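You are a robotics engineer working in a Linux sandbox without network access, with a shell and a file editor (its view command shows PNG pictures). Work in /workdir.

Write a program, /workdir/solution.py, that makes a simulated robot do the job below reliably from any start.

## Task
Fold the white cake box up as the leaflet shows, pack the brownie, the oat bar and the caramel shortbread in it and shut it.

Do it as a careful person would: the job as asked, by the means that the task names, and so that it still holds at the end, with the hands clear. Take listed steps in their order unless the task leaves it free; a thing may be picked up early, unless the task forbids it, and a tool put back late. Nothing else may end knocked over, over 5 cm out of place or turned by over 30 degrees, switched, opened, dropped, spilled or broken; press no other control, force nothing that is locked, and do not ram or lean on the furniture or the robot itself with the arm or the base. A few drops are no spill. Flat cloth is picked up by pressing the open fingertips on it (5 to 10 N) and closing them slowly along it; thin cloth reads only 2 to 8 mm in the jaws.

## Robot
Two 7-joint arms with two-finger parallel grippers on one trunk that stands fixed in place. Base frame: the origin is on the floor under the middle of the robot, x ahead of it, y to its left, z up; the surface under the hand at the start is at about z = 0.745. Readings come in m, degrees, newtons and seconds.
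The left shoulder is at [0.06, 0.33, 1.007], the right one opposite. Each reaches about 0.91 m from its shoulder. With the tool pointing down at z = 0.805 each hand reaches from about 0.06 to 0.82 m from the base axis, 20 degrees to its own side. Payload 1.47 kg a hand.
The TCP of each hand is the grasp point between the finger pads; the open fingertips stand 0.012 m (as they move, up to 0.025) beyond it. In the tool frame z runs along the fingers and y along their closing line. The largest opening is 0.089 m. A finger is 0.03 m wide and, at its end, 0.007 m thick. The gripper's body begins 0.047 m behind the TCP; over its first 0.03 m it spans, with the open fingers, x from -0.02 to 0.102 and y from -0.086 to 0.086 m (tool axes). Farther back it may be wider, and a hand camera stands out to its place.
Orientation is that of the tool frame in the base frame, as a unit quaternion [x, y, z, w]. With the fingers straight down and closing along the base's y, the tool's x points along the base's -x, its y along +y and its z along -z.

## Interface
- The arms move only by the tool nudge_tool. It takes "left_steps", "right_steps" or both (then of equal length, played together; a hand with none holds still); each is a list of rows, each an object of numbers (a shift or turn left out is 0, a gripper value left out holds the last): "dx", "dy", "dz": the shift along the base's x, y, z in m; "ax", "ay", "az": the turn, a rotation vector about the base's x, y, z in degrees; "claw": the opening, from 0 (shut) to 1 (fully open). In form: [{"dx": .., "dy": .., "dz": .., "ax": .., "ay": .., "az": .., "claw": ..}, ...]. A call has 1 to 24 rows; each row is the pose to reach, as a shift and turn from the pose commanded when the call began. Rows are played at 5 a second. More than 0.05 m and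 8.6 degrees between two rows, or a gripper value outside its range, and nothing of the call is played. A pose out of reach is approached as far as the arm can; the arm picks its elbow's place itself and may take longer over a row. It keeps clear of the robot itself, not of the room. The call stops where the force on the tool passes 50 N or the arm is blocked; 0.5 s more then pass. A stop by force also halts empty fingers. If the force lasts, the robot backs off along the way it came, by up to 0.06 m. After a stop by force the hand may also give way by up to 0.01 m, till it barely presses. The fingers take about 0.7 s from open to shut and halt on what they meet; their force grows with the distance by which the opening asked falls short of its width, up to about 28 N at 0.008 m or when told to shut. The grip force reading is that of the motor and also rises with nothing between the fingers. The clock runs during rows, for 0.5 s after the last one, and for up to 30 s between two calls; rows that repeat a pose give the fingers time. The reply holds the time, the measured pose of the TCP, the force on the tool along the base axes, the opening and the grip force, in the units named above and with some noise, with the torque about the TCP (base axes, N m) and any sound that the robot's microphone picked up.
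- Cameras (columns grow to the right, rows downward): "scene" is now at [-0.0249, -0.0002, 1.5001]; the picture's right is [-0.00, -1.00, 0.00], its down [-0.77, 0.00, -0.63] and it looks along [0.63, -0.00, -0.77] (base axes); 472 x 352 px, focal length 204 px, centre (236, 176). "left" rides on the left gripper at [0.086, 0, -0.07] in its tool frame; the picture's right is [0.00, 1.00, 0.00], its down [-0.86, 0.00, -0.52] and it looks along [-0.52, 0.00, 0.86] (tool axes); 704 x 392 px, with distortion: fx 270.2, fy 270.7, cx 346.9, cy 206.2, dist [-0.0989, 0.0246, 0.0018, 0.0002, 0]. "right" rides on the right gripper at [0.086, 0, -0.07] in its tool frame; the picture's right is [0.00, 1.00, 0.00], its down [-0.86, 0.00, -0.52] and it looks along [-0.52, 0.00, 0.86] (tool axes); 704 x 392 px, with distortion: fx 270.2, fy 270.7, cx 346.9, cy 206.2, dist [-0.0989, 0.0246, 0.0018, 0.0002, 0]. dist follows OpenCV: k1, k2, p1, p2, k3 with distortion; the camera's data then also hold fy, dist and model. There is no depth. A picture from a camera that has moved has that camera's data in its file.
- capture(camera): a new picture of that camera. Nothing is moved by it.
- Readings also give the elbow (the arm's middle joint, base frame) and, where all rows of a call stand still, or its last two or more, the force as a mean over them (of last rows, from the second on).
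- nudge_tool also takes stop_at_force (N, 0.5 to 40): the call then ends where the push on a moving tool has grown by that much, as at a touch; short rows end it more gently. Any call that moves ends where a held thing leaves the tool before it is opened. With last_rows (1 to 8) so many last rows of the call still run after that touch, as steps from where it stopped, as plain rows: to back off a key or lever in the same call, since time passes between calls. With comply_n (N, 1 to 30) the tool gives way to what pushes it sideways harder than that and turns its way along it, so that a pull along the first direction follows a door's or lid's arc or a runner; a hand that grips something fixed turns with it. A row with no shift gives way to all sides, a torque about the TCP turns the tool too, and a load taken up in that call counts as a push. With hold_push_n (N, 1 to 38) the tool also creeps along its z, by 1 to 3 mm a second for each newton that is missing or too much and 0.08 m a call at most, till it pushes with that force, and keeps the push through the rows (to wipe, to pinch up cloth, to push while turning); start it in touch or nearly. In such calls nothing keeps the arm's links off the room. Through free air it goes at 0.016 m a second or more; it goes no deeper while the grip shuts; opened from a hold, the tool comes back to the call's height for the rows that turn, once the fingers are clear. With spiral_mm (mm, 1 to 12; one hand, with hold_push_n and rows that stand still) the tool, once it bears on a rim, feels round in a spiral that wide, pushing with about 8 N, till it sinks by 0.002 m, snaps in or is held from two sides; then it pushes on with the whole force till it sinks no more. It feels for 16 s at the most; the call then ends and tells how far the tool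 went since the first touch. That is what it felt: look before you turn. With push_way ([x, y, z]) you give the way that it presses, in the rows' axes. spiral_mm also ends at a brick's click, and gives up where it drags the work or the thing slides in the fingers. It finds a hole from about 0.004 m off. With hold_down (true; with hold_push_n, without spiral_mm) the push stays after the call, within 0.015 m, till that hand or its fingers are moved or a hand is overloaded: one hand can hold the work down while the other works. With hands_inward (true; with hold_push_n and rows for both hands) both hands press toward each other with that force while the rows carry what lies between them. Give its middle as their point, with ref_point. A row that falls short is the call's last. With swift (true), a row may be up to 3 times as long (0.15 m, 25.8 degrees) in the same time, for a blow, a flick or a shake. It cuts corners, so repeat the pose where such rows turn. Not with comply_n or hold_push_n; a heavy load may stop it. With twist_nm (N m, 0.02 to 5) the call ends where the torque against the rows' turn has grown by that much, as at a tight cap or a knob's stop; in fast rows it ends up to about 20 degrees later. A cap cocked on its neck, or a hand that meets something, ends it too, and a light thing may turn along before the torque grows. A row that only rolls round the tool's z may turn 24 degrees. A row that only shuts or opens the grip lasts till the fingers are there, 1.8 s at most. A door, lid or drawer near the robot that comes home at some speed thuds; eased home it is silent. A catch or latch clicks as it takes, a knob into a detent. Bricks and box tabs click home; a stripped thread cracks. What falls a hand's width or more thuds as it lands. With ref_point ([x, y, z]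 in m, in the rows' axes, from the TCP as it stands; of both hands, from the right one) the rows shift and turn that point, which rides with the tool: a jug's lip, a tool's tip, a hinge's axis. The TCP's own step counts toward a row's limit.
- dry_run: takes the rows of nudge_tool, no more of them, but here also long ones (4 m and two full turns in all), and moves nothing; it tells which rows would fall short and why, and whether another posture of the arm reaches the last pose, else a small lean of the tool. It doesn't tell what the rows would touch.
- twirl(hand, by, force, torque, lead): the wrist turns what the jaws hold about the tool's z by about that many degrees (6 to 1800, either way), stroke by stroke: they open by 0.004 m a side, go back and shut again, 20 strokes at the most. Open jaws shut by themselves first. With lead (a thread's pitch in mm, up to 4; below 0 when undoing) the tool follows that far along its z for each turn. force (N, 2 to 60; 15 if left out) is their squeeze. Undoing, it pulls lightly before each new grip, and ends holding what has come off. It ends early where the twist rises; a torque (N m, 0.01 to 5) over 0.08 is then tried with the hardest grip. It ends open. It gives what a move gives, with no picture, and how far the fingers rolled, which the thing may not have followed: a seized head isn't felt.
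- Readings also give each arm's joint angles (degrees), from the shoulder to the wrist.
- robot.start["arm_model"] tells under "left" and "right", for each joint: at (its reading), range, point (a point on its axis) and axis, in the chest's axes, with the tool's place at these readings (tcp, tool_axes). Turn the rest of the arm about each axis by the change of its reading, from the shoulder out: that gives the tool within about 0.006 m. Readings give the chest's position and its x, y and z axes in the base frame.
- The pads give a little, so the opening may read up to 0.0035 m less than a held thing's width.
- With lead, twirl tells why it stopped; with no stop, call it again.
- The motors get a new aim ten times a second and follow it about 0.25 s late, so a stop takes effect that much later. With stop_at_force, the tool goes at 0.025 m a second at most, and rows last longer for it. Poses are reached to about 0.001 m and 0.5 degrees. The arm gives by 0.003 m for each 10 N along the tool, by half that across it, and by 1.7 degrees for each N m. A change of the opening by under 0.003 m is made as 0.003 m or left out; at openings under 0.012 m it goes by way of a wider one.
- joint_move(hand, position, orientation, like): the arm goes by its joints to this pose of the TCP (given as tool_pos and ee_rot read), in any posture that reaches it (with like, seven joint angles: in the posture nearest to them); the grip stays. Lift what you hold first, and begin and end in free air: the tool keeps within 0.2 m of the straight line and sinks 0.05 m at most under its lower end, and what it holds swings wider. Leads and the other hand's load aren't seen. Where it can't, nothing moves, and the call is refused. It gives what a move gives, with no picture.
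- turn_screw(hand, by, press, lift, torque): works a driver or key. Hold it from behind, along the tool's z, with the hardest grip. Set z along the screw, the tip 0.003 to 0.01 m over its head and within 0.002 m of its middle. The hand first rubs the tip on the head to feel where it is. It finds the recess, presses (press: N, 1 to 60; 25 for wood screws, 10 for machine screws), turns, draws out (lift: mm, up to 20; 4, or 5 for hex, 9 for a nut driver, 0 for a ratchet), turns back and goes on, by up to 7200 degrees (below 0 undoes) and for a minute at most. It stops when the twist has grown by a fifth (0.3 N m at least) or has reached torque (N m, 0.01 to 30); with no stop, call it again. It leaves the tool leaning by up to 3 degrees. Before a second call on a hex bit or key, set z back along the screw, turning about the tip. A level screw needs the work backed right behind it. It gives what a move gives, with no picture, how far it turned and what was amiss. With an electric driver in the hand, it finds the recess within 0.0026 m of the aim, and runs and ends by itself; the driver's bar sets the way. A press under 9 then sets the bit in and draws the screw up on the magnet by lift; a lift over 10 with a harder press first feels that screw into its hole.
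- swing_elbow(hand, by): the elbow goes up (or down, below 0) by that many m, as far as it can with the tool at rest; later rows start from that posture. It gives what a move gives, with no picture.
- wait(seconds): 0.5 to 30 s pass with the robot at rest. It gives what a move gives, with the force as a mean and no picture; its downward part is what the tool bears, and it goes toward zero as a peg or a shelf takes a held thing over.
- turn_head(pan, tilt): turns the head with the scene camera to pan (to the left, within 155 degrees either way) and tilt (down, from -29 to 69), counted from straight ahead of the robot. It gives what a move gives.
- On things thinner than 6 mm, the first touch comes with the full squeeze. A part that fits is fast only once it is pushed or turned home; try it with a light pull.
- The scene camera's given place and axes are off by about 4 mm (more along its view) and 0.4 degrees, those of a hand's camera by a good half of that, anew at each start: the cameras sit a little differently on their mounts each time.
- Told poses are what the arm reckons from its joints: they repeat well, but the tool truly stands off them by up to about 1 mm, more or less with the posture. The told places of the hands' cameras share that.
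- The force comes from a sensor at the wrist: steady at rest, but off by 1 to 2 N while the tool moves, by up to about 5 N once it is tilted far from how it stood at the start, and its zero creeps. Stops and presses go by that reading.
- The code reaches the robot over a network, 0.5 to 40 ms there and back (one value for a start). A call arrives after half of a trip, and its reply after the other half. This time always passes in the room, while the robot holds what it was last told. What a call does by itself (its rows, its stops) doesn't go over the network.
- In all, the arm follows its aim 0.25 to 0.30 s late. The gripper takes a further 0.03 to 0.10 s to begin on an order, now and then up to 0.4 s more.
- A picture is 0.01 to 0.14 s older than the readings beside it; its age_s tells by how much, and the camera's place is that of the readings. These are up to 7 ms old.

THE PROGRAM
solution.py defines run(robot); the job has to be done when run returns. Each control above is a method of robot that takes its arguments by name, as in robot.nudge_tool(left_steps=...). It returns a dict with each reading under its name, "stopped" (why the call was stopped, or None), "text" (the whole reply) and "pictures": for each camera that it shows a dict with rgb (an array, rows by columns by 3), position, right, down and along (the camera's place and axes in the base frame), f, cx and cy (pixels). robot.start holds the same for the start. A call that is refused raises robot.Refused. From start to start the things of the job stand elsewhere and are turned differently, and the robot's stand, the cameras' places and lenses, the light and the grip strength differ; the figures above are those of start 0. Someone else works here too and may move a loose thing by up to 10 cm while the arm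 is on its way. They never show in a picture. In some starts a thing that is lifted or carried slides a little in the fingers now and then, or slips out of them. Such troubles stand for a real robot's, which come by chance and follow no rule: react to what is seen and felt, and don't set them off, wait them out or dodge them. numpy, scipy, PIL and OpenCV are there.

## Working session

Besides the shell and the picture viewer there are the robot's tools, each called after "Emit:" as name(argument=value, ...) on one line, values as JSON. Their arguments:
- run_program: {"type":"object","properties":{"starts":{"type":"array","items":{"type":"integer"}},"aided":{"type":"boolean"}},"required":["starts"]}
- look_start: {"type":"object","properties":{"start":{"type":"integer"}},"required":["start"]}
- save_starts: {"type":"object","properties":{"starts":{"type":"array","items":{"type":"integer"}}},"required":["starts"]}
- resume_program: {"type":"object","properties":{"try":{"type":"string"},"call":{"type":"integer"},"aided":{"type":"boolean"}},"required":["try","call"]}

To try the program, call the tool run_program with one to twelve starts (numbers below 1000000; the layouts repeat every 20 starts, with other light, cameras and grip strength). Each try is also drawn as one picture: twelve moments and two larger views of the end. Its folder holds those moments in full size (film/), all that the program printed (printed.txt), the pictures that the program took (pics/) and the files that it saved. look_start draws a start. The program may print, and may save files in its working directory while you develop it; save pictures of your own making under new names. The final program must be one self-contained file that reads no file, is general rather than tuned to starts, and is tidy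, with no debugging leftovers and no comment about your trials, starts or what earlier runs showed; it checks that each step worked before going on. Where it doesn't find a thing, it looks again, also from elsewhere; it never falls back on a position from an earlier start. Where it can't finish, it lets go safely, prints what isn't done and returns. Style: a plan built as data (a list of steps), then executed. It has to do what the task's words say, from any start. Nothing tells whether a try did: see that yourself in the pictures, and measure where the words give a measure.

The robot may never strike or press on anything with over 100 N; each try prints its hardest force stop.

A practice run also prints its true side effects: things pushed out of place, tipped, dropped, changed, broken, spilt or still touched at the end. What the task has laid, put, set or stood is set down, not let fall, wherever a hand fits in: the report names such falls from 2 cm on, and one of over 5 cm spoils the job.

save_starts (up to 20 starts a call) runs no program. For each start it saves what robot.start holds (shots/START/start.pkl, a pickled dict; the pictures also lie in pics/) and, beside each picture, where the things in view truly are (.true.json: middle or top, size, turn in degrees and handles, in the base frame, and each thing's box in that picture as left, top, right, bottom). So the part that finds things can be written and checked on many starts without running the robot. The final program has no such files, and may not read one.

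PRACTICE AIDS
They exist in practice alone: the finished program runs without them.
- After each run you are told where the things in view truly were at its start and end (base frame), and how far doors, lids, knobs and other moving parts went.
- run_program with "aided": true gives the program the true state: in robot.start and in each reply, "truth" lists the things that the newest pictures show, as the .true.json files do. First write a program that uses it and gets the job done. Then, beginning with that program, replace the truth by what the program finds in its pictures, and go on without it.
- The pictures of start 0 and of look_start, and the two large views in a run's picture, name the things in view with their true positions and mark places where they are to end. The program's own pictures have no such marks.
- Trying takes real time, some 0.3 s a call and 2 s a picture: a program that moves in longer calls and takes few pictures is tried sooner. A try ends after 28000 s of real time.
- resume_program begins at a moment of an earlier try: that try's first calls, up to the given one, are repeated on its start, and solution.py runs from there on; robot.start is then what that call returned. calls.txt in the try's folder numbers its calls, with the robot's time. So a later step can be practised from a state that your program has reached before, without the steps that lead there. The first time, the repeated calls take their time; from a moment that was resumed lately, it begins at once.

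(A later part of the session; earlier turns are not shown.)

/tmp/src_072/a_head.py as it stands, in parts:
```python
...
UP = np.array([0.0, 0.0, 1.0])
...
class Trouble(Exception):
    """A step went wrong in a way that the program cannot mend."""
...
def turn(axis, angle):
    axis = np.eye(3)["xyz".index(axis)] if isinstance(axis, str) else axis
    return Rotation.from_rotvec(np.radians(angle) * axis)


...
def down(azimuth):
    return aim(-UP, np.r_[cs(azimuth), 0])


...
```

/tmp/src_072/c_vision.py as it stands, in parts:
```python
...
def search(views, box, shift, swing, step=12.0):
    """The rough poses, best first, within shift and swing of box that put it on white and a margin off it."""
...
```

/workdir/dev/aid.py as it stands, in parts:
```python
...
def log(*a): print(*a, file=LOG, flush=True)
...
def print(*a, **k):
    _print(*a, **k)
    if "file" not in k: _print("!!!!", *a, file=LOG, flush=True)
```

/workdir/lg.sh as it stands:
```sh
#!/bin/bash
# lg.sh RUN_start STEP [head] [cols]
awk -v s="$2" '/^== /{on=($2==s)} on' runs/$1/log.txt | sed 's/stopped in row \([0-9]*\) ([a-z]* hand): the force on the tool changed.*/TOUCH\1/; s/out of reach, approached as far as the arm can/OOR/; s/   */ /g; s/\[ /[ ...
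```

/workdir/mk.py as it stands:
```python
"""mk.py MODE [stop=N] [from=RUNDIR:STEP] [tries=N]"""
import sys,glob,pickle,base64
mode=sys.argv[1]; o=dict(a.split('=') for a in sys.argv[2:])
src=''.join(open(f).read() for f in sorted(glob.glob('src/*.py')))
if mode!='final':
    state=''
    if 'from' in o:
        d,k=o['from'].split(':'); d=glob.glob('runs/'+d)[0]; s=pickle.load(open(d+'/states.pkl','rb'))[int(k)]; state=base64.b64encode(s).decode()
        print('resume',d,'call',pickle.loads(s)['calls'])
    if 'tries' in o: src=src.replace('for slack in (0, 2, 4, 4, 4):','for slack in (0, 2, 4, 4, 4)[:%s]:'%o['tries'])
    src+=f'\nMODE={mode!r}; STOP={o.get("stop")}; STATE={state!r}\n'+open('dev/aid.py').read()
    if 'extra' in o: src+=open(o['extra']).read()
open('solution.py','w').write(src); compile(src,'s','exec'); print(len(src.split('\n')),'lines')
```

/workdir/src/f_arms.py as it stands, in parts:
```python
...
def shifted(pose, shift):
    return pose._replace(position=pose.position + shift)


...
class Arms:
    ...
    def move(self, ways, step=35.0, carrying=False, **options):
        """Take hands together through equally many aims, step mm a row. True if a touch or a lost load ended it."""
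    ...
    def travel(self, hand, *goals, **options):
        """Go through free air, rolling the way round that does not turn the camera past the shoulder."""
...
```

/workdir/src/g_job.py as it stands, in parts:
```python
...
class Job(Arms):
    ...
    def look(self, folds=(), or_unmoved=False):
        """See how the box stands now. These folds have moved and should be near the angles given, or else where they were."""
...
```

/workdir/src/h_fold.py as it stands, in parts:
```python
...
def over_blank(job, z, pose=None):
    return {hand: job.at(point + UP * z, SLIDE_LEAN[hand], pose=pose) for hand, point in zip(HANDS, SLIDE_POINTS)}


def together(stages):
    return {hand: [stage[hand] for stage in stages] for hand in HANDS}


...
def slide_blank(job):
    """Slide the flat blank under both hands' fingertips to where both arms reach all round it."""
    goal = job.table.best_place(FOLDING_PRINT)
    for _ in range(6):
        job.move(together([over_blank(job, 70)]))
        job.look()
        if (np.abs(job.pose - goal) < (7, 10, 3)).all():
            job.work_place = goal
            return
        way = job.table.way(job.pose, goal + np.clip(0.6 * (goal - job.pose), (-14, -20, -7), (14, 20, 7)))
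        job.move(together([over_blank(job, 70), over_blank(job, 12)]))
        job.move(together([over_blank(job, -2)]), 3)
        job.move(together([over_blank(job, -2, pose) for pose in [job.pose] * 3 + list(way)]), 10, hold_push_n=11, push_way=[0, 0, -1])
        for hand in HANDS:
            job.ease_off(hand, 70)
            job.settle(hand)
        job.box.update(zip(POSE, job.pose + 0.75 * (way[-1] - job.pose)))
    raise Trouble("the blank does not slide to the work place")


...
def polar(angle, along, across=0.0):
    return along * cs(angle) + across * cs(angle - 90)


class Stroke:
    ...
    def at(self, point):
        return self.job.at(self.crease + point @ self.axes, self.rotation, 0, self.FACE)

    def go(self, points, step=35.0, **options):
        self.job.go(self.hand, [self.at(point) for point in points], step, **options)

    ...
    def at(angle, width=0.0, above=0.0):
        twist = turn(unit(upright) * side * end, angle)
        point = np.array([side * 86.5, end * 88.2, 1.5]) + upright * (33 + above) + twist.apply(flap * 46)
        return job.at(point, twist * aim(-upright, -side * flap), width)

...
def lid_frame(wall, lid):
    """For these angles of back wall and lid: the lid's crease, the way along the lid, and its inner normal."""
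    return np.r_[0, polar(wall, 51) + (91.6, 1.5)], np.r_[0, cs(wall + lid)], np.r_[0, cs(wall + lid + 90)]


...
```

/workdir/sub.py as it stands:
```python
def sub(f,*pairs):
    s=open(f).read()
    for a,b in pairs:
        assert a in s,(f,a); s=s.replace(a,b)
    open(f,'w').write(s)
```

```bash
cd /workdir && cat > st.py <<'E'
import sys,re,glob
for d in sorted(sum((glob.glob('runs/'+a+'*') for a in sys.argv[1:]),[])):
    try: L=open(d+'/log.txt').read().split('\n')
    except: continue
    st={};out=[];on=False
    for l in L:
        if l.startswith('== '): on=l.split()[1]=='19'
        elif 'look' not in l:
            for k,v in re.findall(r'\b(BW|lid|T)=(-?\d+)',l): st[k]=int(v)
            m=re.search(r'R \[ *\S+ +(-[78]\d\.\d*) +(\S+) *\] F\[ *\S+ +(\S+) +(\S+) *\]',l)
            if on and m: out.append('%s/%s/%s z%s F%s,%s |'%(st['BW'],st['lid'],st['T'],m[2],m[3],m[4]))
        elif on:
            m=re.search(r'err *(\[.*\]) (\S+) +lid=(\S+) T=(\S+)',l)
            if m: out.append('%s %s,%s |'%(st['BW'],m[3],m[4]))
    if out: print(d[-3:],*out[:4])
E
python3 st.py 072 078
```

```text
105 90 70.8-0.2,49.1+0.2 | 86/77/98 z75.1 F-4.,0.8 | 88/79/103 z60.3 F-5.5,2.5 | 88 82.7-1.2,93.9+0.0 |
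107 90 70.4-0.3,48.3+3.3 | 86/78/96 z74.9 F-3.6,-0.1 | 90/78/104 z59.9 F-3.6,0.2 | 90 81.7-0.3,95.6-1.9 |
108 90 69.3-0.3,49.7+2.8 | 90/70/104 z74.1 F-3.2,0.4 | 90/73/111 z63. F-3.6,7.4 | 90 79.0-0.4,96.3+3.5 |
116 90 68.2+0.0,49.5+1.6 | 90/68/104 z74.9 F-2.8,0. | 90/74/110 z62. F-4.,3.8 | 90 78.3+0.1,96.4-2.4 |
117 90 70.2+0.4,49.1-0.8 | 86/77/101 z75.1 F-4.3,3.4 | 87/80/106 z62.5 F-4.4,7.1 | 87 83.7-1.7,92.5+1.4 |
119 90 69.8-0.0,49.5+0.7 | 86/75/100 z75.4 F-3.7,0. | 89/77/106 z61.5 F-4.6,4.1 | 90 78.9-0.2,95.9-2.0 |
200 90 70.2+0.1,49.4+0.5 | 86/77/98 z74.5 F-2.4,-1.1 | 87/79/103 z61.6 F-3.1,3.2 | 88 82.9-2.0,93.3+0.7 |
201 90 68.8+0.1,48.9+4.3 | 90/69/102 z75.3 F-3.5,3.2 | 90/73/110 z62. F-3.,5.5 | 90 77.6+0.2,96.5-2.5 |
202 90 68.4-0.1,47.9-0.2 | 90/68/105 z75.6 F-2.7,-0.2 | 90/73/110 z62.6 F-3.5,2.6 | 90 78.1+0.0,96.4-2.4 |
203 90 72.6+0.0,48.6-0.1 | 86/79/86 z76.1 F-6.4,3. | 86/79/89 z65.6 F-7.9,8.2 | 89 76.1+6.0,89.7+4.3 |
206 90 69.2-0.3,49.2+0.8 | 86/77/95 z74.8 F-3.4,0.9 | 90/77/103 z60.2 F-3.6,1. | 90 81.0-0.3,95.8-1.9 |
209 90 70.2-0.6,49.0+3.9 | 86/78/96 z74.4 F-3.9,0.1 | 90/78/106 z60. F-4.5,0.3 | 90 81.6-0.5,95.6-1.5 |
210 90 70.5-0.5,49.1-0.5 | 86/78/96 z74.9 F-3.9,-0.7 | 88/80/102 z59.8 F-4.1,-1. | 89 81.9-1.9,94.4-0.4 |
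211 90 68.7+0.3,47.9+1.8 | 90/69/105 z75.6 F-3.8,2.8 | 90/74/111 z62. F-4.4,5.5 | 90 79.2+0.4,96.3-2.2 |
212 90 70.1+0.8,49.5+0.8 | 88/75/97 z76.2 F-3.8,1.2 | 90/78/105 z59.6 F-4.3,0.7 | 90 82.0+0.6,95.5-1.5 |
213 90 70.3+0.6,49.1+1.2 | 86/77/96 z75. F-4.3,0.7 | 90/78/105 z59.7 F-4.1,0.6 | 90 80.3+0.4,96.0-2.1 |
214 90 69.9+0.4,48.6+0.1 | 86/78/96 z74.4 F-3.9,0.7 | 89/79/105 z61.4 F-4.4,5.7 | 90 80.7+0.2,95.3-1.9 |
215 90 69.8+0.7,49.5-0.2 | 86/76/99 z75.8 F-3.5,0.7 | 88/78/105 z60.8 F-4.2,2.8 | 90 80.4+0.3,95.3-1.3 |
```

```bash
cd /workdir && cat > src/j_shut.py <<'E'
# ---------------------------------------------------------------- shutting

LID_PUSH = ((20, 14, 155, 14), (32, 18, 125, 24), (45, 22, 90, 33), (57, 25, 65, 42), (68, 27, 45, 46), (80, 28, 40, 48),
            (90, 32, 40, 50), (90, 40, 40, 52), (90, 50, 40, 55), (90, 60, 40, 58), (90, 70, 40, 62))
AJAR = 68.5
BACKSTOP, PUSHER, PRESSER = (turn("x", lean) * down(0) for lean in (55, 62, 25))


def behind_lid(job, wall, lid, up, pitch, gap=0.0):
    crease, along, normal = lid_frame(wall, lid)
    return job.at(crease + along * up - normal * (1.5 + gap), turn("x", pitch - 90) * down(0), 0, (0, 7, 0))


def hold_ajar(job, tuck):
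    """Shift the left hand on the lid until the tuck hangs a little higher than the front wall."""
    job.box.update({"back wall": 90, "near back ear": 90, "far back ear": 90, "tuck": tuck})
    for _ in range(5):
        job.look({"lid": AJAR})
        excess = job.box["back wall"] + job.box["lid"] - 90 - AJAR
        if abs(excess) < 1.2:
            return
        job.go("left", [shifted(job.aims["left"], UP * np.clip(0.7 * excess, -3, 6))], 2)


def tuck_in(job):
    """Bend the tuck in and lower the lid until the front wall holds the tuck."""
    crease, along, _ = lid_frame(job.box["back wall"], job.box["lid"] + 2.3)
    arc = [crease + along * 174 - np.r_[0, polar(angle, 34, 1.5)] for angle in np.linspace(21, 89, 8)]
    job.go("right", [job.at(point, PUSHER) for point in arc], 6)
    job.go("left", [behind_lid(job, 90, 76, 40, 64)], 3)
    job.move({"left": [behind_lid(job, 90, 82, 40, 67)], "right": [job.at((0, -76.5, 60), PUSHER)]}, 1.5)
    job.go("right", [job.at((0, -90, 68), PUSHER), job.at((0, -135, 110), PUSHER)], 6)


def shut_lid(job):
    """Push the lid over from behind, guide its tuck in behind the front wall and press it down."""
    tuck = min(job.box["tuck"], 50)
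    job.travel("left", job.at((0, 350, 230), turn("x", -50) * down(0)))
    job.travel("right", job.at((0, -130, 100), BACKSTOP))
    job.look()
    job.go("right", [job.at((0, -115, 32), BACKSTOP), job.at((0, -98, 32), BACKSTOP)], 10)
    job.go("left", [job.at((0, 370, 150), turn("x", -70) * down(0)), behind_lid(job, 18, 12, 160, 14, 10)], 20)
    if job.go("left", [behind_lid(job, *stage) for stage in LID_PUSH], 8, stop_at_force=12):
        raise Trouble("the lid's wings jam")
    job.go("right", [job.at((0, -125, 40), PUSHER), job.at((0, -135, 110), PUSHER)])
    for _ in range(4):
        hold_ajar(job, tuck)
        tuck_in(job)
        job.go("right", [job.at((0, -100, 115), PRESSER), job.at((0, -68, 105), PRESSER)])
        if not job.go("right", [job.at((0, -68, 55), PRESSER)], 3, stop_at_force=8):
            break
        job.go("right", [job.at((0, -72, 120), PRESSER), job.at((0, -150, 130), PUSHER), job.at((0, -145, 110), PUSHER)], 15)
        job.go("left", [behind_lid(job, 90, 64, 40, 60)], 2)
    else:
        raise Trouble("the tuck does not go in")
    job.go("left", [shifted(job.aims["left"], (0, 30, 80))], 15)
    job.go("right", [job.at((0, -68, 62), PRESSER)], 2)
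    job.move({"left": [job.at((0, 140, 200), turn("x", -15) * down(0))], "right": [job.at((0, -140, 200), turn("x", 15) * down(0))]})


E
python3 - <<'E'
from sub import sub
sub('src/h_fold.py',('job.move(together([over_blank(job, -2)]), 3)','job.move(together([over_blank(job, 0)]), 3)'),
('over_blank(job, -2, pose) for pose','over_blank(job, 0, pose) for pose'),('hold_push_n=11','hold_push_n=7'))
E
cat > dev/x_lid.py <<'E'

_ajar = hold_ajar
COUNT = [0]
def hold_ajar(job, tuck):
    global AJAR
    COUNT[0] += 1
    AJAR = {1: 76, 2: 60}.get(COUNT[0], 68.5)
    _ajar(job, tuck)
    if COUNT[0] == 2: job.box["lid"] = 70
E
python3 mk.py vision from=078_start203:19 tries=1
```

```text
resume runs/078_start203 call 438
1654 lines
```

Emit:
resume_program(try="078_start203", call=438, aided=true)

```text
start 203: the program ran to its end; ended at 750 s after 25 calls; force stops 0; side effects: none; picture: runs/079_start203/film.png
truly, at the start (base frame, m): white cake box middle [0.443, 0.097, 0.746], turned 36.0 degrees; brownie middle [0.623, -0.229, 0.765], turned 77.0 degrees; white cake box inside top [0.442, 0.099, 0.748], turned 36.0 degrees; oat bar middle [0.537, -0.203, 0.764], turned 70.0 degrees; caramel shortbread middle [0.451, -0.177, 0.764], turned 75.0 degrees; serving slate middle [0.537, -0.203, 0.749], turned 73.0 degrees; white cake box left front ear middle [0.423, -0.064, 0.746], turned to -0.0 degrees (shut 90.0, open 0.0); white cake box inner wall middle [0.547, -0.043, 0.746], turned to -0.0 degrees (shut 90.0, open 0.0); white cake box back wall middle [0.374, 0.191, 0.746], turned to -0.0 degrees (shut 90.0, open 0.0); white cake box wall top middle [0.53, -0.02, 0.746], turned to -0.0 degrees (shut 90.0, open 0.0); white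 cake box right back ear middle [0.464, 0.258, 0.746], turned to 0.0 degrees (shut 90.0, open 0.0); white cake box right side middle [0.533, 0.164, 0.746], turned to -0.0 degrees (shut 90.0, open 0.0); white cake box front wall middle [0.513, 0.003, 0.746], turned to -0.0 degrees (shut 90.0, open 0.0); white cake box left back ear middle [0.284, 0.125, 0.746], turned to 0.0 degrees (shut 90.0, open 0.0); white cake box lid middle [0.307, 0.282, 0.746], turned to -0.0 degrees (shut 90.0, open 0.0); white cake box left side middle [0.353, 0.03, 0.746], turned to 0.0 degrees (shut 90.0, open 0.0)
truly, at the end (base frame, m): white cake box middle [0.479, 0.142, 0.746], turned -1.0 degrees; white cake box wall top middle [0.478, 0.054, 0.798], turned to 78.6 degrees (shut 90.0, open 0.0); white cake box lid flap middle [0.478, 0.062, 0.776], turned to 88.0 degrees (shut 90.0, open 0.0); white cake box back wall middle [0.481, 0.235, 0.772], turned to 88.4 degrees (shut 90.0, open 0.0); white cake box front wall middle [0.478, 0.051, 0.772], turned to 89.6 degrees (shut 90.0, open 0.0); white cake box inner wall middle [0.478, 0.058, 0.774], turned to 100.4 degrees (shut 90.0, open 0.0); white cake box right front ear middle [0.536, 0.053, 0.772], turned to 89.6 degrees (shut 90.0, open 0.0); white cake box right back ear middle [0.539, 0.23, 0.772], turned to 89.5 degrees (shut 90.0, open 0.0); white cake box lid middle [0.48, 0.149, 0.797], turned to 91.9 degrees (shut 90.0, open 0.0); white cake box left lid wing middle [0.398, 0.147, 0.777], turned to 90.3 degrees (shut 90.0, open 0.0); white cake box right lid wing middle [0.561, 0.144, 0.777], turned to 90.5 degrees (shut 90.0, open 0.0); white cake box right side middle [0.566, 0.141, 0.772], turned to 89.3 degrees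 (shut 90.0, open 0.0); white cake box left side middle [0.393, 0.144, 0.772], turned to 89.3 degrees (shut 90.0, open 0.0); serving slate middle [0.537, -0.203, 0.749], turned 73.0 degrees; cake box leaflet middle [0.808, 0.145, 0.878], turned -93.0 degrees
truly, parts that move: white cake box left front ear turns from 90 (shut) to 0 (open) degrees: -0 at the start, -78.8 to 157.4 on the way, 89.6 at the end; white cake box inner wall turns from 90 (shut) to 0 (open) degrees: -0 at the start, -0 to 125.7 on the way, 100.4 at the end; white cake box back wall turns from 90 (shut) to 0 (open) degrees: -0 at the start, -0.6 to 90.5 on the way, 88.4 at the end; white cake box wall top turns from 90 (shut) to 0 (open) degrees: -0 at the start, -0 to 80.7 on the way, 78.6 at the end; white cake box right back ear turns from 90 (shut) to 0 (open) degrees: 0 at the start, -76.9 to 157.2 on the way, 89.5 at the end; white cake box right side turns from 90 (shut) to 0 (open) degrees: -0 at the start, -0 to 160.7 on the way, 89.3 at the end; white cake box front wall turns from 90 (shut) to 0 (open) degrees: -0 at the start, -0.1 to 90.6 on the way, 89.6 at the end; white cake box left back ear turns from 90 (shut) to 0 (open) degrees: 0 at the start, -78.7 to 156.4 on the way, 90 at the end
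END None
```

```bash
cd /workdir && ./lg.sh 079_start203 19 46 190 | tail -n +7; python3 mk.py vision from=078_start203:19 tries=1 extra=dev/x_lid.py
```

```text
 446 723s L [-0. 129.9 99. ] F[0.4 0.2 0.6] j-87/-21 BW=64 fBE=87 nBE=87 lid=19 |[0 3 1] t0
 447 727s L [1.4 60.5 64.2] F[0.4 1.5 3.9] j-69/-6 BW=90 fBE=90 nBE=90 lid=70 |[1 -2 1] t0
 448 728s R [-0. -134.7 110.7] F[0.5 -0.3 0.1] j47/-50 |[1 -2 1] t0
 look [478.5 143.9 0.2] err [-2.1 1.2 1.2] 0.92 lid=69.5-0.2 1.4s
 452 733s R [1.1 -78.2 72.6] F[0.6 -4.1 0.4] j50/-52 BW=86 lid=77 T=100 |[3 -1 1] t0
 453 734s L [4.2 61.3 63.8] F[2.8 3.5 8.7] j-68/-5 BW=87 lid=76 T=102 |[2 -1 1] t0
 454 736s L [4.1 59.8 61.8] F[0.7 4.2 14.4] j-65/-2 R [0.3 -78.7 62. ] F[-2.4 -5.8 4.9] j50/-54 BW=88 lid=78 T=106 |[2 -1 1] t0
 455 740s R [0.5 -135.5 110.3] F[0.2 -0. 0. ] j47/-50 lid=85 T=93 |[2 -2 1] t0
 456 741s R [0.5 -69.2 104.7] F[0.3 -0.5 -0.3] j69/3 |[2 -2 1] t0
 457 745s R [0.6 -68.3 55.2] F[0.1 -0.3 1. ] j65/-4 lid=92 T=88 |[1 -2 1] t0
 458 747s L [0.6 88.6 136.4] F[0.6 -0.4 0. ] j-100/-2 |[1 -2 1] t0
 459 748s R [0. -68.4 62.5] F[0.3 -0.3 0.1] j66/-3 |[1 -2 1] t0
 460 750s L [0.6 140.2 199.9] F[0.4 -0.1 0. ] j-115/7 R [-0.1 -140.6 200.3] F[0.3 -0.1 -0.1] j72/21 |[1 -2 1] t0
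 look [478.5 142.3 -0.8] err [-0.8 -0. 0.2] 0.89 BW=88.4-1.0 lid=91.9+0.7 0.4s
!!!! END None
resume runs/078_start203 call 438
1663 lines
```

Emit:
resume_program(try="078_start203", call=438, aided=true)

```text
start 203: the program ran to its end; ended at 816 s after 69 calls; force stops 0; side effects: none; picture: runs/080_start203/film.png
truly, at the start (base frame, m): white cake box middle [0.443, 0.097, 0.746], turned 36.0 degrees; brownie middle [0.623, -0.229, 0.765], turned 77.0 degrees; white cake box inside top [0.442, 0.099, 0.748], turned 36.0 degrees; oat bar middle [0.537, -0.203, 0.764], turned 70.0 degrees; caramel shortbread middle [0.451, -0.177, 0.764], turned 75.0 degrees; serving slate middle [0.537, -0.203, 0.749], turned 73.0 degrees; white cake box left front ear middle [0.423, -0.064, 0.746], turned to -0.0 degrees (shut 90.0, open 0.0); white cake box inner wall middle [0.547, -0.043, 0.746], turned to -0.0 degrees (shut 90.0, open 0.0); white cake box back wall middle [0.374, 0.191, 0.746], turned to -0.0 degrees (shut 90.0, open 0.0); white cake box wall top middle [0.53, -0.02, 0.746], turned to -0.0 degrees (shut 90.0, open 0.0); white cake box right back ear middle [0.464, 0.258, 0.746], turned to 0.0 degrees (shut 90.0, open 0.0); white cake box right side middle [0.533, 0.164, 0.746], turned to -0.0 degrees (shut 90.0, open 0.0); white cake box front wall middle [0.513, 0.003, 0.746], turned to -0.0 degrees (shut 90.0, open 0.0); white cake box left back ear middle [0.284, 0.125, 0.746], turned to 0.0 degrees (shut 90.0, open 0.0); white cake box lid middle [0.307, 0.282, 0.746], turned to -0.0 degrees (shut 90.0, open 0.0); white cake box left side middle [0.353, 0.03, 0.746], turned to 0.0 degrees (shut 90.0, open 0.0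)
truly, at the end (base frame, m): white cake box middle [0.485, 0.155, 0.746], turned -1.0 degrees; brownie middle [0.446, 0.18, 0.76], turned 89.0 degrees; white cake box inside top [0.485, 0.156, 0.748], turned -1.0 degrees; oat bar middle [0.505, 0.123, 0.759], turned -1.0 degrees; caramel shortbread middle [0.516, 0.192, 0.759], turned 89.0 degrees; white cake box lid flap middle [0.487, 0.231, 0.973], turned to -3.1 degrees (shut 90.0, open 0.0); white cake box lid middle [0.487, 0.257, 0.869], turned to 54.9 degrees (shut 90.0, open 0.0); white cake box left lid wing middle [0.404, 0.238, 0.867], turned to 88.9 degrees (shut 90.0, open 0.0); white cake box right lid wing middle [0.569, 0.235, 0.867], turned to 88.9 degrees (shut 90.0, open 0.0); white cake box wall top middle [0.484, 0.066, 0.798], turned to 77.0 degrees (shut 90.0, open 0.0); white cake box front wall middle [0.484, 0.063, 0.772], turned to 89.6 degrees (shut 90.0, open 0.0); white cake box back wall middle [0.487, 0.263, 0.766], turned to 49.9 degrees (shut 90.0, open 0.0); white cake box left back ear middle [0.429, 0.245, 0.772], turned to 86.4 degrees (shut 90.0, open 0.0); white cake box right back ear middle [0.545, 0.244, 0.772], turned to 86.4 degrees (shut 90.0, open 0.0); white cake box left side middle [0.399, 0.156, 0.772], turned to 89.2 degrees (shut 90.0, open 0.0); white cake box right side middle [0.572, 0.153, 0.772], turned to 89.2 degrees (shut 90.0, open 0.0)
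truly, parts that move: white cake box left front ear turns from 90 (shut) to 0 (open) degrees: -0 at the start, -0 to -0 on the way, -0 at the end; white cake box inner wall turns from 90 (shut) to 0 (open) degrees: -0 at the start, -0 to 102 on the way, 102 at the end; white cake box back wall turns from 90 (shut) to 0 (open) degrees: -0 at the start, -0 to 90.5 on the way, 49.9 at the end; white cake box wall top turns from 90 (shut) to 0 (open) degrees: -0 at the start, -0 to 78.7 on the way, 77 at the end; white cake box right back ear turns from 90 (shut) to 0 (open) degrees: 0 at the start, 0 to 90 on the way, 86.4 at the end; white cake box right side turns from 90 (shut) to 0 (open) degrees: -0 at the start, -0 to 89.2 on the way, 89.2 at the end; white cake box front wall turns from 90 (shut) to 0 (open) degrees: -0 at the start, -0 to 90.5 on the way, 89.6 at the end; white cake box left back ear turns from 90 (shut) to 0 (open) degrees: 0 at the start, 0 to 90 on the way, 86.4 at the end
shut the lid: the back wall stands at 50 degrees, the lid stands at 55 degrees
FAILED 19 shut the lid
```

```bash
cd /workdir && ./lg.sh 080_start203 19 70 170 | tail -n +7
```

```text
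 446 723s L [0.5 129.9 99.5] F[0.9 0.5 1. ] j-87/-21 BW=64 fBE=87 nBE=87 lid=19 |[1 3 1] t0
 447 727s L [1.2 60.8 65.2] F[0.9 -0.2 4. ] j-69/-6 BW=90 fBE=90 nBE=90 lid=68 |[1 -3 1] t0
 448 728s R [-0.3 -135. 110.1] F[0. -0.2 -0.1] j47/-50 |[1 -2 1] t0
 look [479.1 143.1 0.2] err [-1.8 0.4 1. ] 0.91 lid=68.2-0.0 1.5s
 452 731s L [3.6 61.9 62. ] F[0.3 -0.2 4.1] j-68/-6 lid=76 |[2 0 1] t0
 look [479.4 142.7 -0. ] err [-1.5 0. 0.7] 0.94 lid=75.5-0.6 1.5s
 456 736s R [2.2 -85.1 56.6] F[0. -6.6 4.2] j49/-55 IW=102 WT=77 FW=90 lid=78 T=76 |[3 9 1] t0
 457 737s L [3. 62.1 62.3] F[1.3 3.9 5.3] j-67/-5 |[3 9 1] t0
 458 738s L [2.9 61.9 61.9] F[-1.8 5.7 13.7] j-64/-2 R [2.1 -84.2 57.5] F[0.1 -10.4 -0.1] j49/-54 |[3 9 1] t0
 459 742s R [0.4 -135.3 110.3] F[0.2 0. 0.1] j46/-50 FW=90 lid=85 T=47 |[2 9 1] t0
 460 743s R [0.6 -68.1 104.8] F[0.3 -0.1 -0.2] j68/3 T=46 |[2 9 1] t0
 461 748s R [0.2 -67.9 61.7] F[-0.3 -0.4 2.6] j65/-3 lid=88 T=20 |[2 9 1] t0 TOUCH17
 462 750s R [0.8 -145.5 108.9] F[0.3 -0.2 -0.1] j44/-51 T=35 |[2 9 1] t0
 463 752s L [0.9 62.9 68.2] F[-0.1 0.1 0.9] j-71/-9 BW=87 lid=75 T=36 |[2 9 1] t0
 look [480.5 152.7 -0.1] err [-0.9 1.1 0.2] 0.87 lid=74.9-2.6 1.5s
 467 755s L [-0.4 52.9 74. ] F[0.4 -0.3 0.7] j-73/-9 BW=85 lid=70 |[1 -1 1] t0
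 look [480.2 155. 0.1] err [-1.2 3.4 0.4] 0.86 lid=70.3-4.8 1.5s
 471 757s L [0.1 50.4 77.2] F[0.3 0.1 0.7] j-74/-9 lid=68 |[1 -3 1] t0
 look [480.6 155.6 0. ] err [-0.8 3.9 0.3] 0.83 lid=67.7-5.1 1.4s
 475 760s L [-0.4 50. 78.5] F[0.4 0.1 0.4] j-74/-9 lid=67 |[0 -4 1] t0
 look [480.8 155.6 -0.1] err [-0.6 3.8 0.2] 0.81 lid=66.7-5.3 1.5s
 479 765s R [-0. -74.2 73.1] F[0. -0.3 0.1] j50/-51 |[0 -4 1] t0
 480 767s L [2.4 57.6 68.3] F[-5. -1.2 21.9] j-70/-7 lid=74 fWg=90 T=26 |[1 -4 3] t1
 481 770s L [3.4 57.8 65.1] F[-2.4 -1.2 20.3] j-66/-4 R [1.7 -81.4 60. ] F[0.7 -6.3 1.3] j48/-53 BW=86 lid=77 T=20 nWg=89 |[2 -2 1] t0
 482 773s R [-0.1 -135.2 108.3] F[0.2 -0.1 -0.1] j46/-50 BW=87 lid=89 T=2 |[2 -1 1] t0
 483 775s R [0.7 -68.2 104. ] F[0.5 -0.1 0.1] j68/5 |[2 -1 1] t0
 484 779s R [0.3 -67.6 58.8] F[-0.5 -0.4 2.4] j65/-1 lid=91 T=-6 |[2 -1 1] t0 TOUCH17
 485 782s R [0.4 -145.6 108.9] F[0.3 -0.1 -0.1] j43/-50 lid=90 T=2 |[2 -1 1] t0
 486 784s L [0.1 62.8 67.9] F[0. -0.2 1.5] j-73/-10 BW=85 lid=73 |[2 -1 1] t0
 look [483.7 156. -1. ] err [0.8 1.2 -0.3] 0.76 lid=72.8-6.5 1.3s
 490 786s L [-3.3 62.3 66.5] F[0.8 -0.5 2. ] j-72/-10 lid=74 |[-1 -1 1] t0
 look [483.6 155.7 -0.7] err [0.7 1. 0. ] 0.80 lid=74.5-4.5 1.3s
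 494 791s R [0.1 -74.7 72.3] F[0.3 -0.7 0.2] j48/-52 |[-1 -1 1] t0
 495 792s L [-0.5 59.9 62.7] F[-4.1 2. 8. ] j-67/-7 BW=87 lid=79 T=-23 |[0 -2 1] t0
 496 794s L [0.3 59.4 59.9] F[-3.4 0.7 10.5] j-64/-4 R [-0.3 -76.2 62.5] F[-2.4 -2.1 4.8] j47/-53 lid=84 T=-34 |[1 -2 1] t0
 497 798s R [0.4 -135.5 108.9] F[0.2 -0.1 -0.1] j44/-50 lid=90 T=-6 |[1 -2 1] t0
 498 800s R [0.4 -68.6 104. ] F[0.5 -0.3 0.1] j66/6 |[1 -2 1] t0
 499 804s R [0.5 -68.1 57.3] F[-2.2 -2. 6.3] j63/-0 lid=92 T=-15 |[1 -2 1] t0
 500 805s L [0.1 89. 137. ] F[0.4 -0.3 0.1] j-99/-9 T=-17 |[1 -2 1] t0
 501 807s R [0.3 -68.1 61.1] F[0.5 -0.2 0.3] j63/0 lid=91 T=-6 |[1 -2 1] t0
 502 808s L [0.3 140.5 199.9] F[0.2 0.2 -0.1] j-114/2 R [0.1 -140.5 199. ] F[0.2 0. 0.1] j69/23 BW=50 fBE=86 nBE=86 lid=55 T=-3 |[1 -1 1] t0
 look [485.5 154.1 -0.7] err [0.1 -0.6 0.2] 0.79 BW=49.9-0.4 lid=54.9+0.4 2.2s
!!!! shut the lid: the back wall stands at 50 degrees, the lid stands at 55 degrees
 506 814s L [-1.3 166.3 316.2] F[-0.2 -0.3 -0.1] j-117/5 |[-1 1 1] t0
 507 816s R [-2.5 -162.3 316.4] F[0.2 -0.3 -0.1] j66/28 |[-1 1 1] t0
!!!! FAILED 19 shut the lid
```

```bash
cd /workdir; ls; wc -l src/*; cat src/j_shut.py; cat src/k_plan.py
```

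```text
cal.py
ck.py
cl.py
cl2.py
cl3.py
cl4.py
cl5.py
cl6.py
cl7.py
cl8.py
dev
ds.py
errs.py
geo.py
jt.py
kin.py
lg.sh
mk.py
mock.py
pics
rect.py
runs
sd.py
shots
show.py
solution.py
src
st.py
start0
sub.py
t1.py
t10.py
t11.py
t12.py
t13.py
t14.py
t2.py
t3.py
t4.py
t5.py
t6.py
t7.py
t8.py
t9.py
tools_sheet.py
top.py
view
vt.py
   55 src/a_head.py
   89 src/b_model.py
  217 src/c_vision.py
   75 src/d_table.py
   73 src/e_cakes.py
  196 src/f_arms.py
  119 src/g_job.py
  396 src/h_fold.py
  176 src/i_pack.py
   60 src/j_shut.py
   87 src/k_plan.py
 1543 total
# ---------------------------------------------------------------- shutting

LID_PUSH = ((20, 14, 155, 14), (32, 18, 125, 24), (45, 22, 90, 33), (57, 25, 65, 42), (68, 27, 45, 46), (80, 28, 40, 48),
            (90, 32, 40, 50), (90, 40, 40, 52), (90, 50, 40, 55), (90, 60, 40, 58), (90, 70, 40, 62))
AJAR = 68.5
BACKSTOP, PUSHER, PRESSER = (turn("x", lean) * down(0) for lean in (55, 62, 25))


def behind_lid(job, wall, lid, up, pitch, gap=0.0):
    crease, along, normal = lid_frame(wall, lid)
    return job.at(crease + along * up - normal * (1.5 + gap), turn("x", pitch - 90) * down(0), 0, (0, 7, 0))


def hold_ajar(job, tuck):
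    """Shift the left hand on the lid until the tuck hangs a little higher than the front wall."""
    job.box.update({"back wall": 90, "near back ear": 90, "far back ear": 90, "tuck": tuck})
    for _ in range(5):
        job.look({"lid": AJAR})
        excess = job.box["back wall"] + job.box["lid"] - 90 - AJAR
        if abs(excess) < 1.2:
            return
        job.go("left", [shifted(job.aims["left"], UP * np.clip(0.7 * excess, -3, 6))], 2)


def tuck_in(job):
    """Bend the tuck in and lower the lid until the front wall holds the tuck."""
    crease, along, _ = lid_frame(job.box["back wall"], job.box["lid"] + 2.3)
    arc = [crease + along * 174 - np.r_[0, polar(angle, 34, 1.5)] for angle in np.linspace(21, 89, 8)]
    job.go("right", [job.at(point, PUSHER) for point in arc], 6)
    job.go("left", [behind_lid(job, 90, 76, 40, 64)], 3)
    job.move({"left": [behind_lid(job, 90, 82, 40, 67)], "right": [job.at((0, -76.5, 60), PUSHER)]}, 1.5)
    job.go("right", [job.at((0, -90, 68), PUSHER), job.at((0, -135, 110), PUSHER)], 6)


def shut_lid(job):
    """Push the lid over from behind, guide its tuck in behind the front wall and press it down."""
    tuck = min(job.box["tuck"], 50)
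    job.travel("left", job.at((0, 350, 230), turn("x", -50) * down(0)))
    job.travel("right", job.at((0, -130, 100), BACKSTOP))
    job.look()
    job.go("right", [job.at((0, -115, 32), BACKSTOP), job.at((0, -98, 32), BACKSTOP)], 10)
    job.go("left", [job.at((0, 370, 150), turn("x", -70) * down(0)), behind_lid(job, 18, 12, 160, 14, 10)], 20)
    if job.go("left", [behind_lid(job, *stage) for stage in LID_PUSH], 8, stop_at_force=12):
        raise Trouble("the lid's wings jam")
    job.go("right", [job.at((0, -125, 40), PUSHER), job.at((0, -135, 110), PUSHER)])
    for _ in range(4):
        hold_ajar(job, tuck)
        tuck_in(job)
        job.go("right", [job.at((0, -100, 115), PRESSER), job.at((0, -68, 105), PRESSER)])
        if not job.go("right", [job.at((0, -68, 55), PRESSER)], 3, stop_at_force=8):
            break
        job.go("right", [job.at((0, -72, 120), PRESSER), job.at((0, -150, 130), PUSHER), job.at((0, -145, 110), PUSHER)], 15)
        job.go("left", [behind_lid(job, 90, 64, 40, 60)], 2)
    else:
        raise Trouble("the tuck does not go in")
    job.go("left", [shifted(job.aims["left"], (0, 30, 80))], 15)
    job.go("right", [job.at((0, -68, 62), PRESSER)], 2)
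    job.move({"left": [job.at((0, 140, 200), turn("x", -15) * down(0))], "right": [job.at((0, -140, 200), turn("x", 15) * down(0))]})


# ---------------------------------------------------------------- the plan

Step = namedtuple("Step", "name action arguments result", defaults=((), {}))
Angle = namedtuple("Angle", "usual least most", defaults=(-90, 130))
PLAN = [
    Step("find the blank", survey),
    Step("slide the blank to the work place", slide_blank),
    Step("fold the far side up", fold_side, (1,),
         {"far side": Angle(89, 84, 96), "far front ear": Angle(-38), "far back ear": Angle(-38)}),
    Step("fold the near side up", fold_side, (-1,),
         {"near side": Angle(89, 84, 96), "near front ear": Angle(-38), "near back ear": Angle(-38)}),
    Step("fold the near front ear in", fold_ear, (-1, -1), {"near front ear": Angle(85, 81, 100)}),
    Step("fold the far front ear in", fold_ear, (1, -1), {"far front ear": Angle(85, 81, 100)}),
    Step("raise the front wall", raise_front_wall, (),
         {"front wall": Angle(38, 29, 60), "wall top": Angle(4), "inner wall": Angle(27)}),
    Step("roll the front wall over the ears", roll_front_wall, (),
         {"front wall": Angle(90, 85, 96), "wall top": Angle(80), "inner wall": Angle(100, 90)}),
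    Step("slide the box to the packing place", slide_tray),
    Step("fold the near back ear in", fold_ear, (-1, 1), {"near back ear": Angle(86, 84, 100)}),
    Step("fold the far back ear in", fold_ear, (1, 1), {"far back ear": Angle(86, 84, 100)}),
    Step("lift the lid", lift_lid, (), {"lid": Angle(11, 8, 30), "tuck": Angle(1)}),
    Step("raise the back wall", raise_back_wall, (), {"back wall": Angle(28, 18, 50), "lid": Angle(12, 0, 30), "tuck": Angle(0)}),
    Step("fold the far wing", fold_wing, (1,), {"far wing": Angle(91, 85, 100)}),
    Step("fold the near wing", fold_wing, (-1,), {"near wing": Angle(91, 85, 100)}),
    Step("fold the tuck", fold_tuck, (), {"tuck": Angle(49, 38, 70)}),
    Step("pack the brownie", pack, ("brownie",)),
    Step("pack the oat bar", pack, ("oat bar",)),
    Step("pack the caramel shortbread", pack, ("caramel shortbread",)),
    Step("shut the lid", shut_lid, (), {"back wall": Angle(88, 84, 96), "lid": Angle(92, 85, 98)}),
]


def usual(step):
    return {name: angle.usual for name, angle in step.result.items()}


def recover(job, step):
    """Let go, see what has become of the box, if need be from high above, and fetch it back if it has strayed."""
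    job.let_go()
    if not job.table:
        return
    try:
        job.unwind()
        job.look(usual(step), or_unmoved=True)
    except Trouble:
        stand_back(job)
        job.look(usual(step), or_unmoved=True)
    if job.work_place is not None and not job.cakes and np.linalg.norm(astray(job)) > 35:
        stand_back(job)
        drag_box(job)
        stand_back(job)


def faults(job, step, slack):
    return [f"the {name} stands at {job.box[name]:.0f} degrees" for name, angle in step.result.items()
            if not angle.least - slack <= job.box[name] <= angle.most + slack]


def carry_out(job, step):
    """Do a step and check its result, up to five times and less strictly after the first. Tells whether it is done."""
    troubled = False
    for slack in (0, 2, 4, 4, 4):
        try:
            if troubled:
                recover(job, step)
            if not troubled or not step.result or faults(job, step, 0):
                step.action(job, *step.arguments)
                if step.result:
                    job.look(usual(step))
            troubled = False
            if not faults(job, step, slack):
                return True
            print(f"{step.name}: {', '.join(faults(job, step, slack))}")
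        except Trouble as trouble:
            troubled = True
            print(f"{step.name}: {trouble}")
    return False


def run(robot):
    job = Job(robot)
    for number, step in enumerate(PLAN):
        if not carry_out(job, step):
            job.let_go()
            print("Not done:", "; ".join(step.name for step in PLAN[number:]))
            return
    print("The cakes are packed and the box is shut.")
```

```bash
cd /workdir; cat mk.py; cat st.py; cat lg.sh; ls dev
```

```text
"""mk.py MODE [stop=N] [from=RUNDIR:STEP] [tries=N]"""
import sys,glob,pickle,base64
mode=sys.argv[1]; o=dict(a.split('=') for a in sys.argv[2:])
src=''.join(open(f).read() for f in sorted(glob.glob('src/*.py')))
if mode!='final':
    state=''
    if 'from' in o:
        d,k=o['from'].split(':'); d=glob.glob('runs/'+d)[0]; s=pickle.load(open(d+'/states.pkl','rb'))[int(k)]; state=base64.b64encode(s).decode()
        print('resume',d,'call',pickle.loads(s)['calls'])
    if 'tries' in o: src=src.replace('for slack in (0, 2, 4, 4, 4):','for slack in (0, 2, 4, 4, 4)[:%s]:'%o['tries'])
    src+=f'\nMODE={mode!r}; STOP={o.get("stop")}; STATE={state!r}\n'+open('dev/aid.py').read()
    if 'extra' in o: src+=open(o['extra']).read()
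open('solution.py','w').write(src); compile(src,'s','exec'); print(len(src.split('\n')),'lines')
import sys,re,glob
for d in sorted(sum((glob.glob('runs/'+a+'*') for a in sys.argv[1:]),[])):
    try: L=open(d+'/log.txt').read().split('\n')
    except: continue
    st={};out=[];on=False
    for l in L:
        if l.startswith('== '): on=l.split()[1]=='19'
        elif 'look' not in l:
            for k,v in re.findall(r'\b(BW|lid|T)=(-?\d+)',l): st[k]=int(v)
            m=re.search(r'R \[ *\S+ +(-[78]\d\.\d*) +(\S+) *\] F\[ *\S+ +(\S+) +(\S+) *\]',l)
            if on and m: out.append('%s/%s/%s z%s F%s,%s |'%(st['BW'],st['lid'],st['T'],m[2],m[3],m[4]))
        elif on:
            m=re.search(r'err *(\[.*\]) (\S+) +lid=(\S+) T=(\S+)',l)
            if m: out.append('%s %s,%s |'%(st['BW'],m[3],m[4]))
    if out: print(d[-3:],*out[:4])
#!/bin/bash
# lg.sh RUN_start STEP [head] [cols]
awk -v s="$2" '/^== /{on=($2==s)} on' runs/$1/log.txt | sed 's/stopped in row \([0-9]*\) ([a-z]* hand): the force on the tool changed.*/TOUCH\1/; s/out of reach, approached as far as the arm can/OOR/; s/   */ /g; s/\[ /[/g; s/w0.0\/2[0-9] //g; s/ |\[0 0 [12]\] t0//' | cut -c1-${4:-170} | head -${3:-80}
aid.py
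e1.py
e2.py
e3.py
e4.py
e5.py
e6.py
lib0.py
steps.py
x1.py
x2.py
x_lid.py
x_roll.py
```

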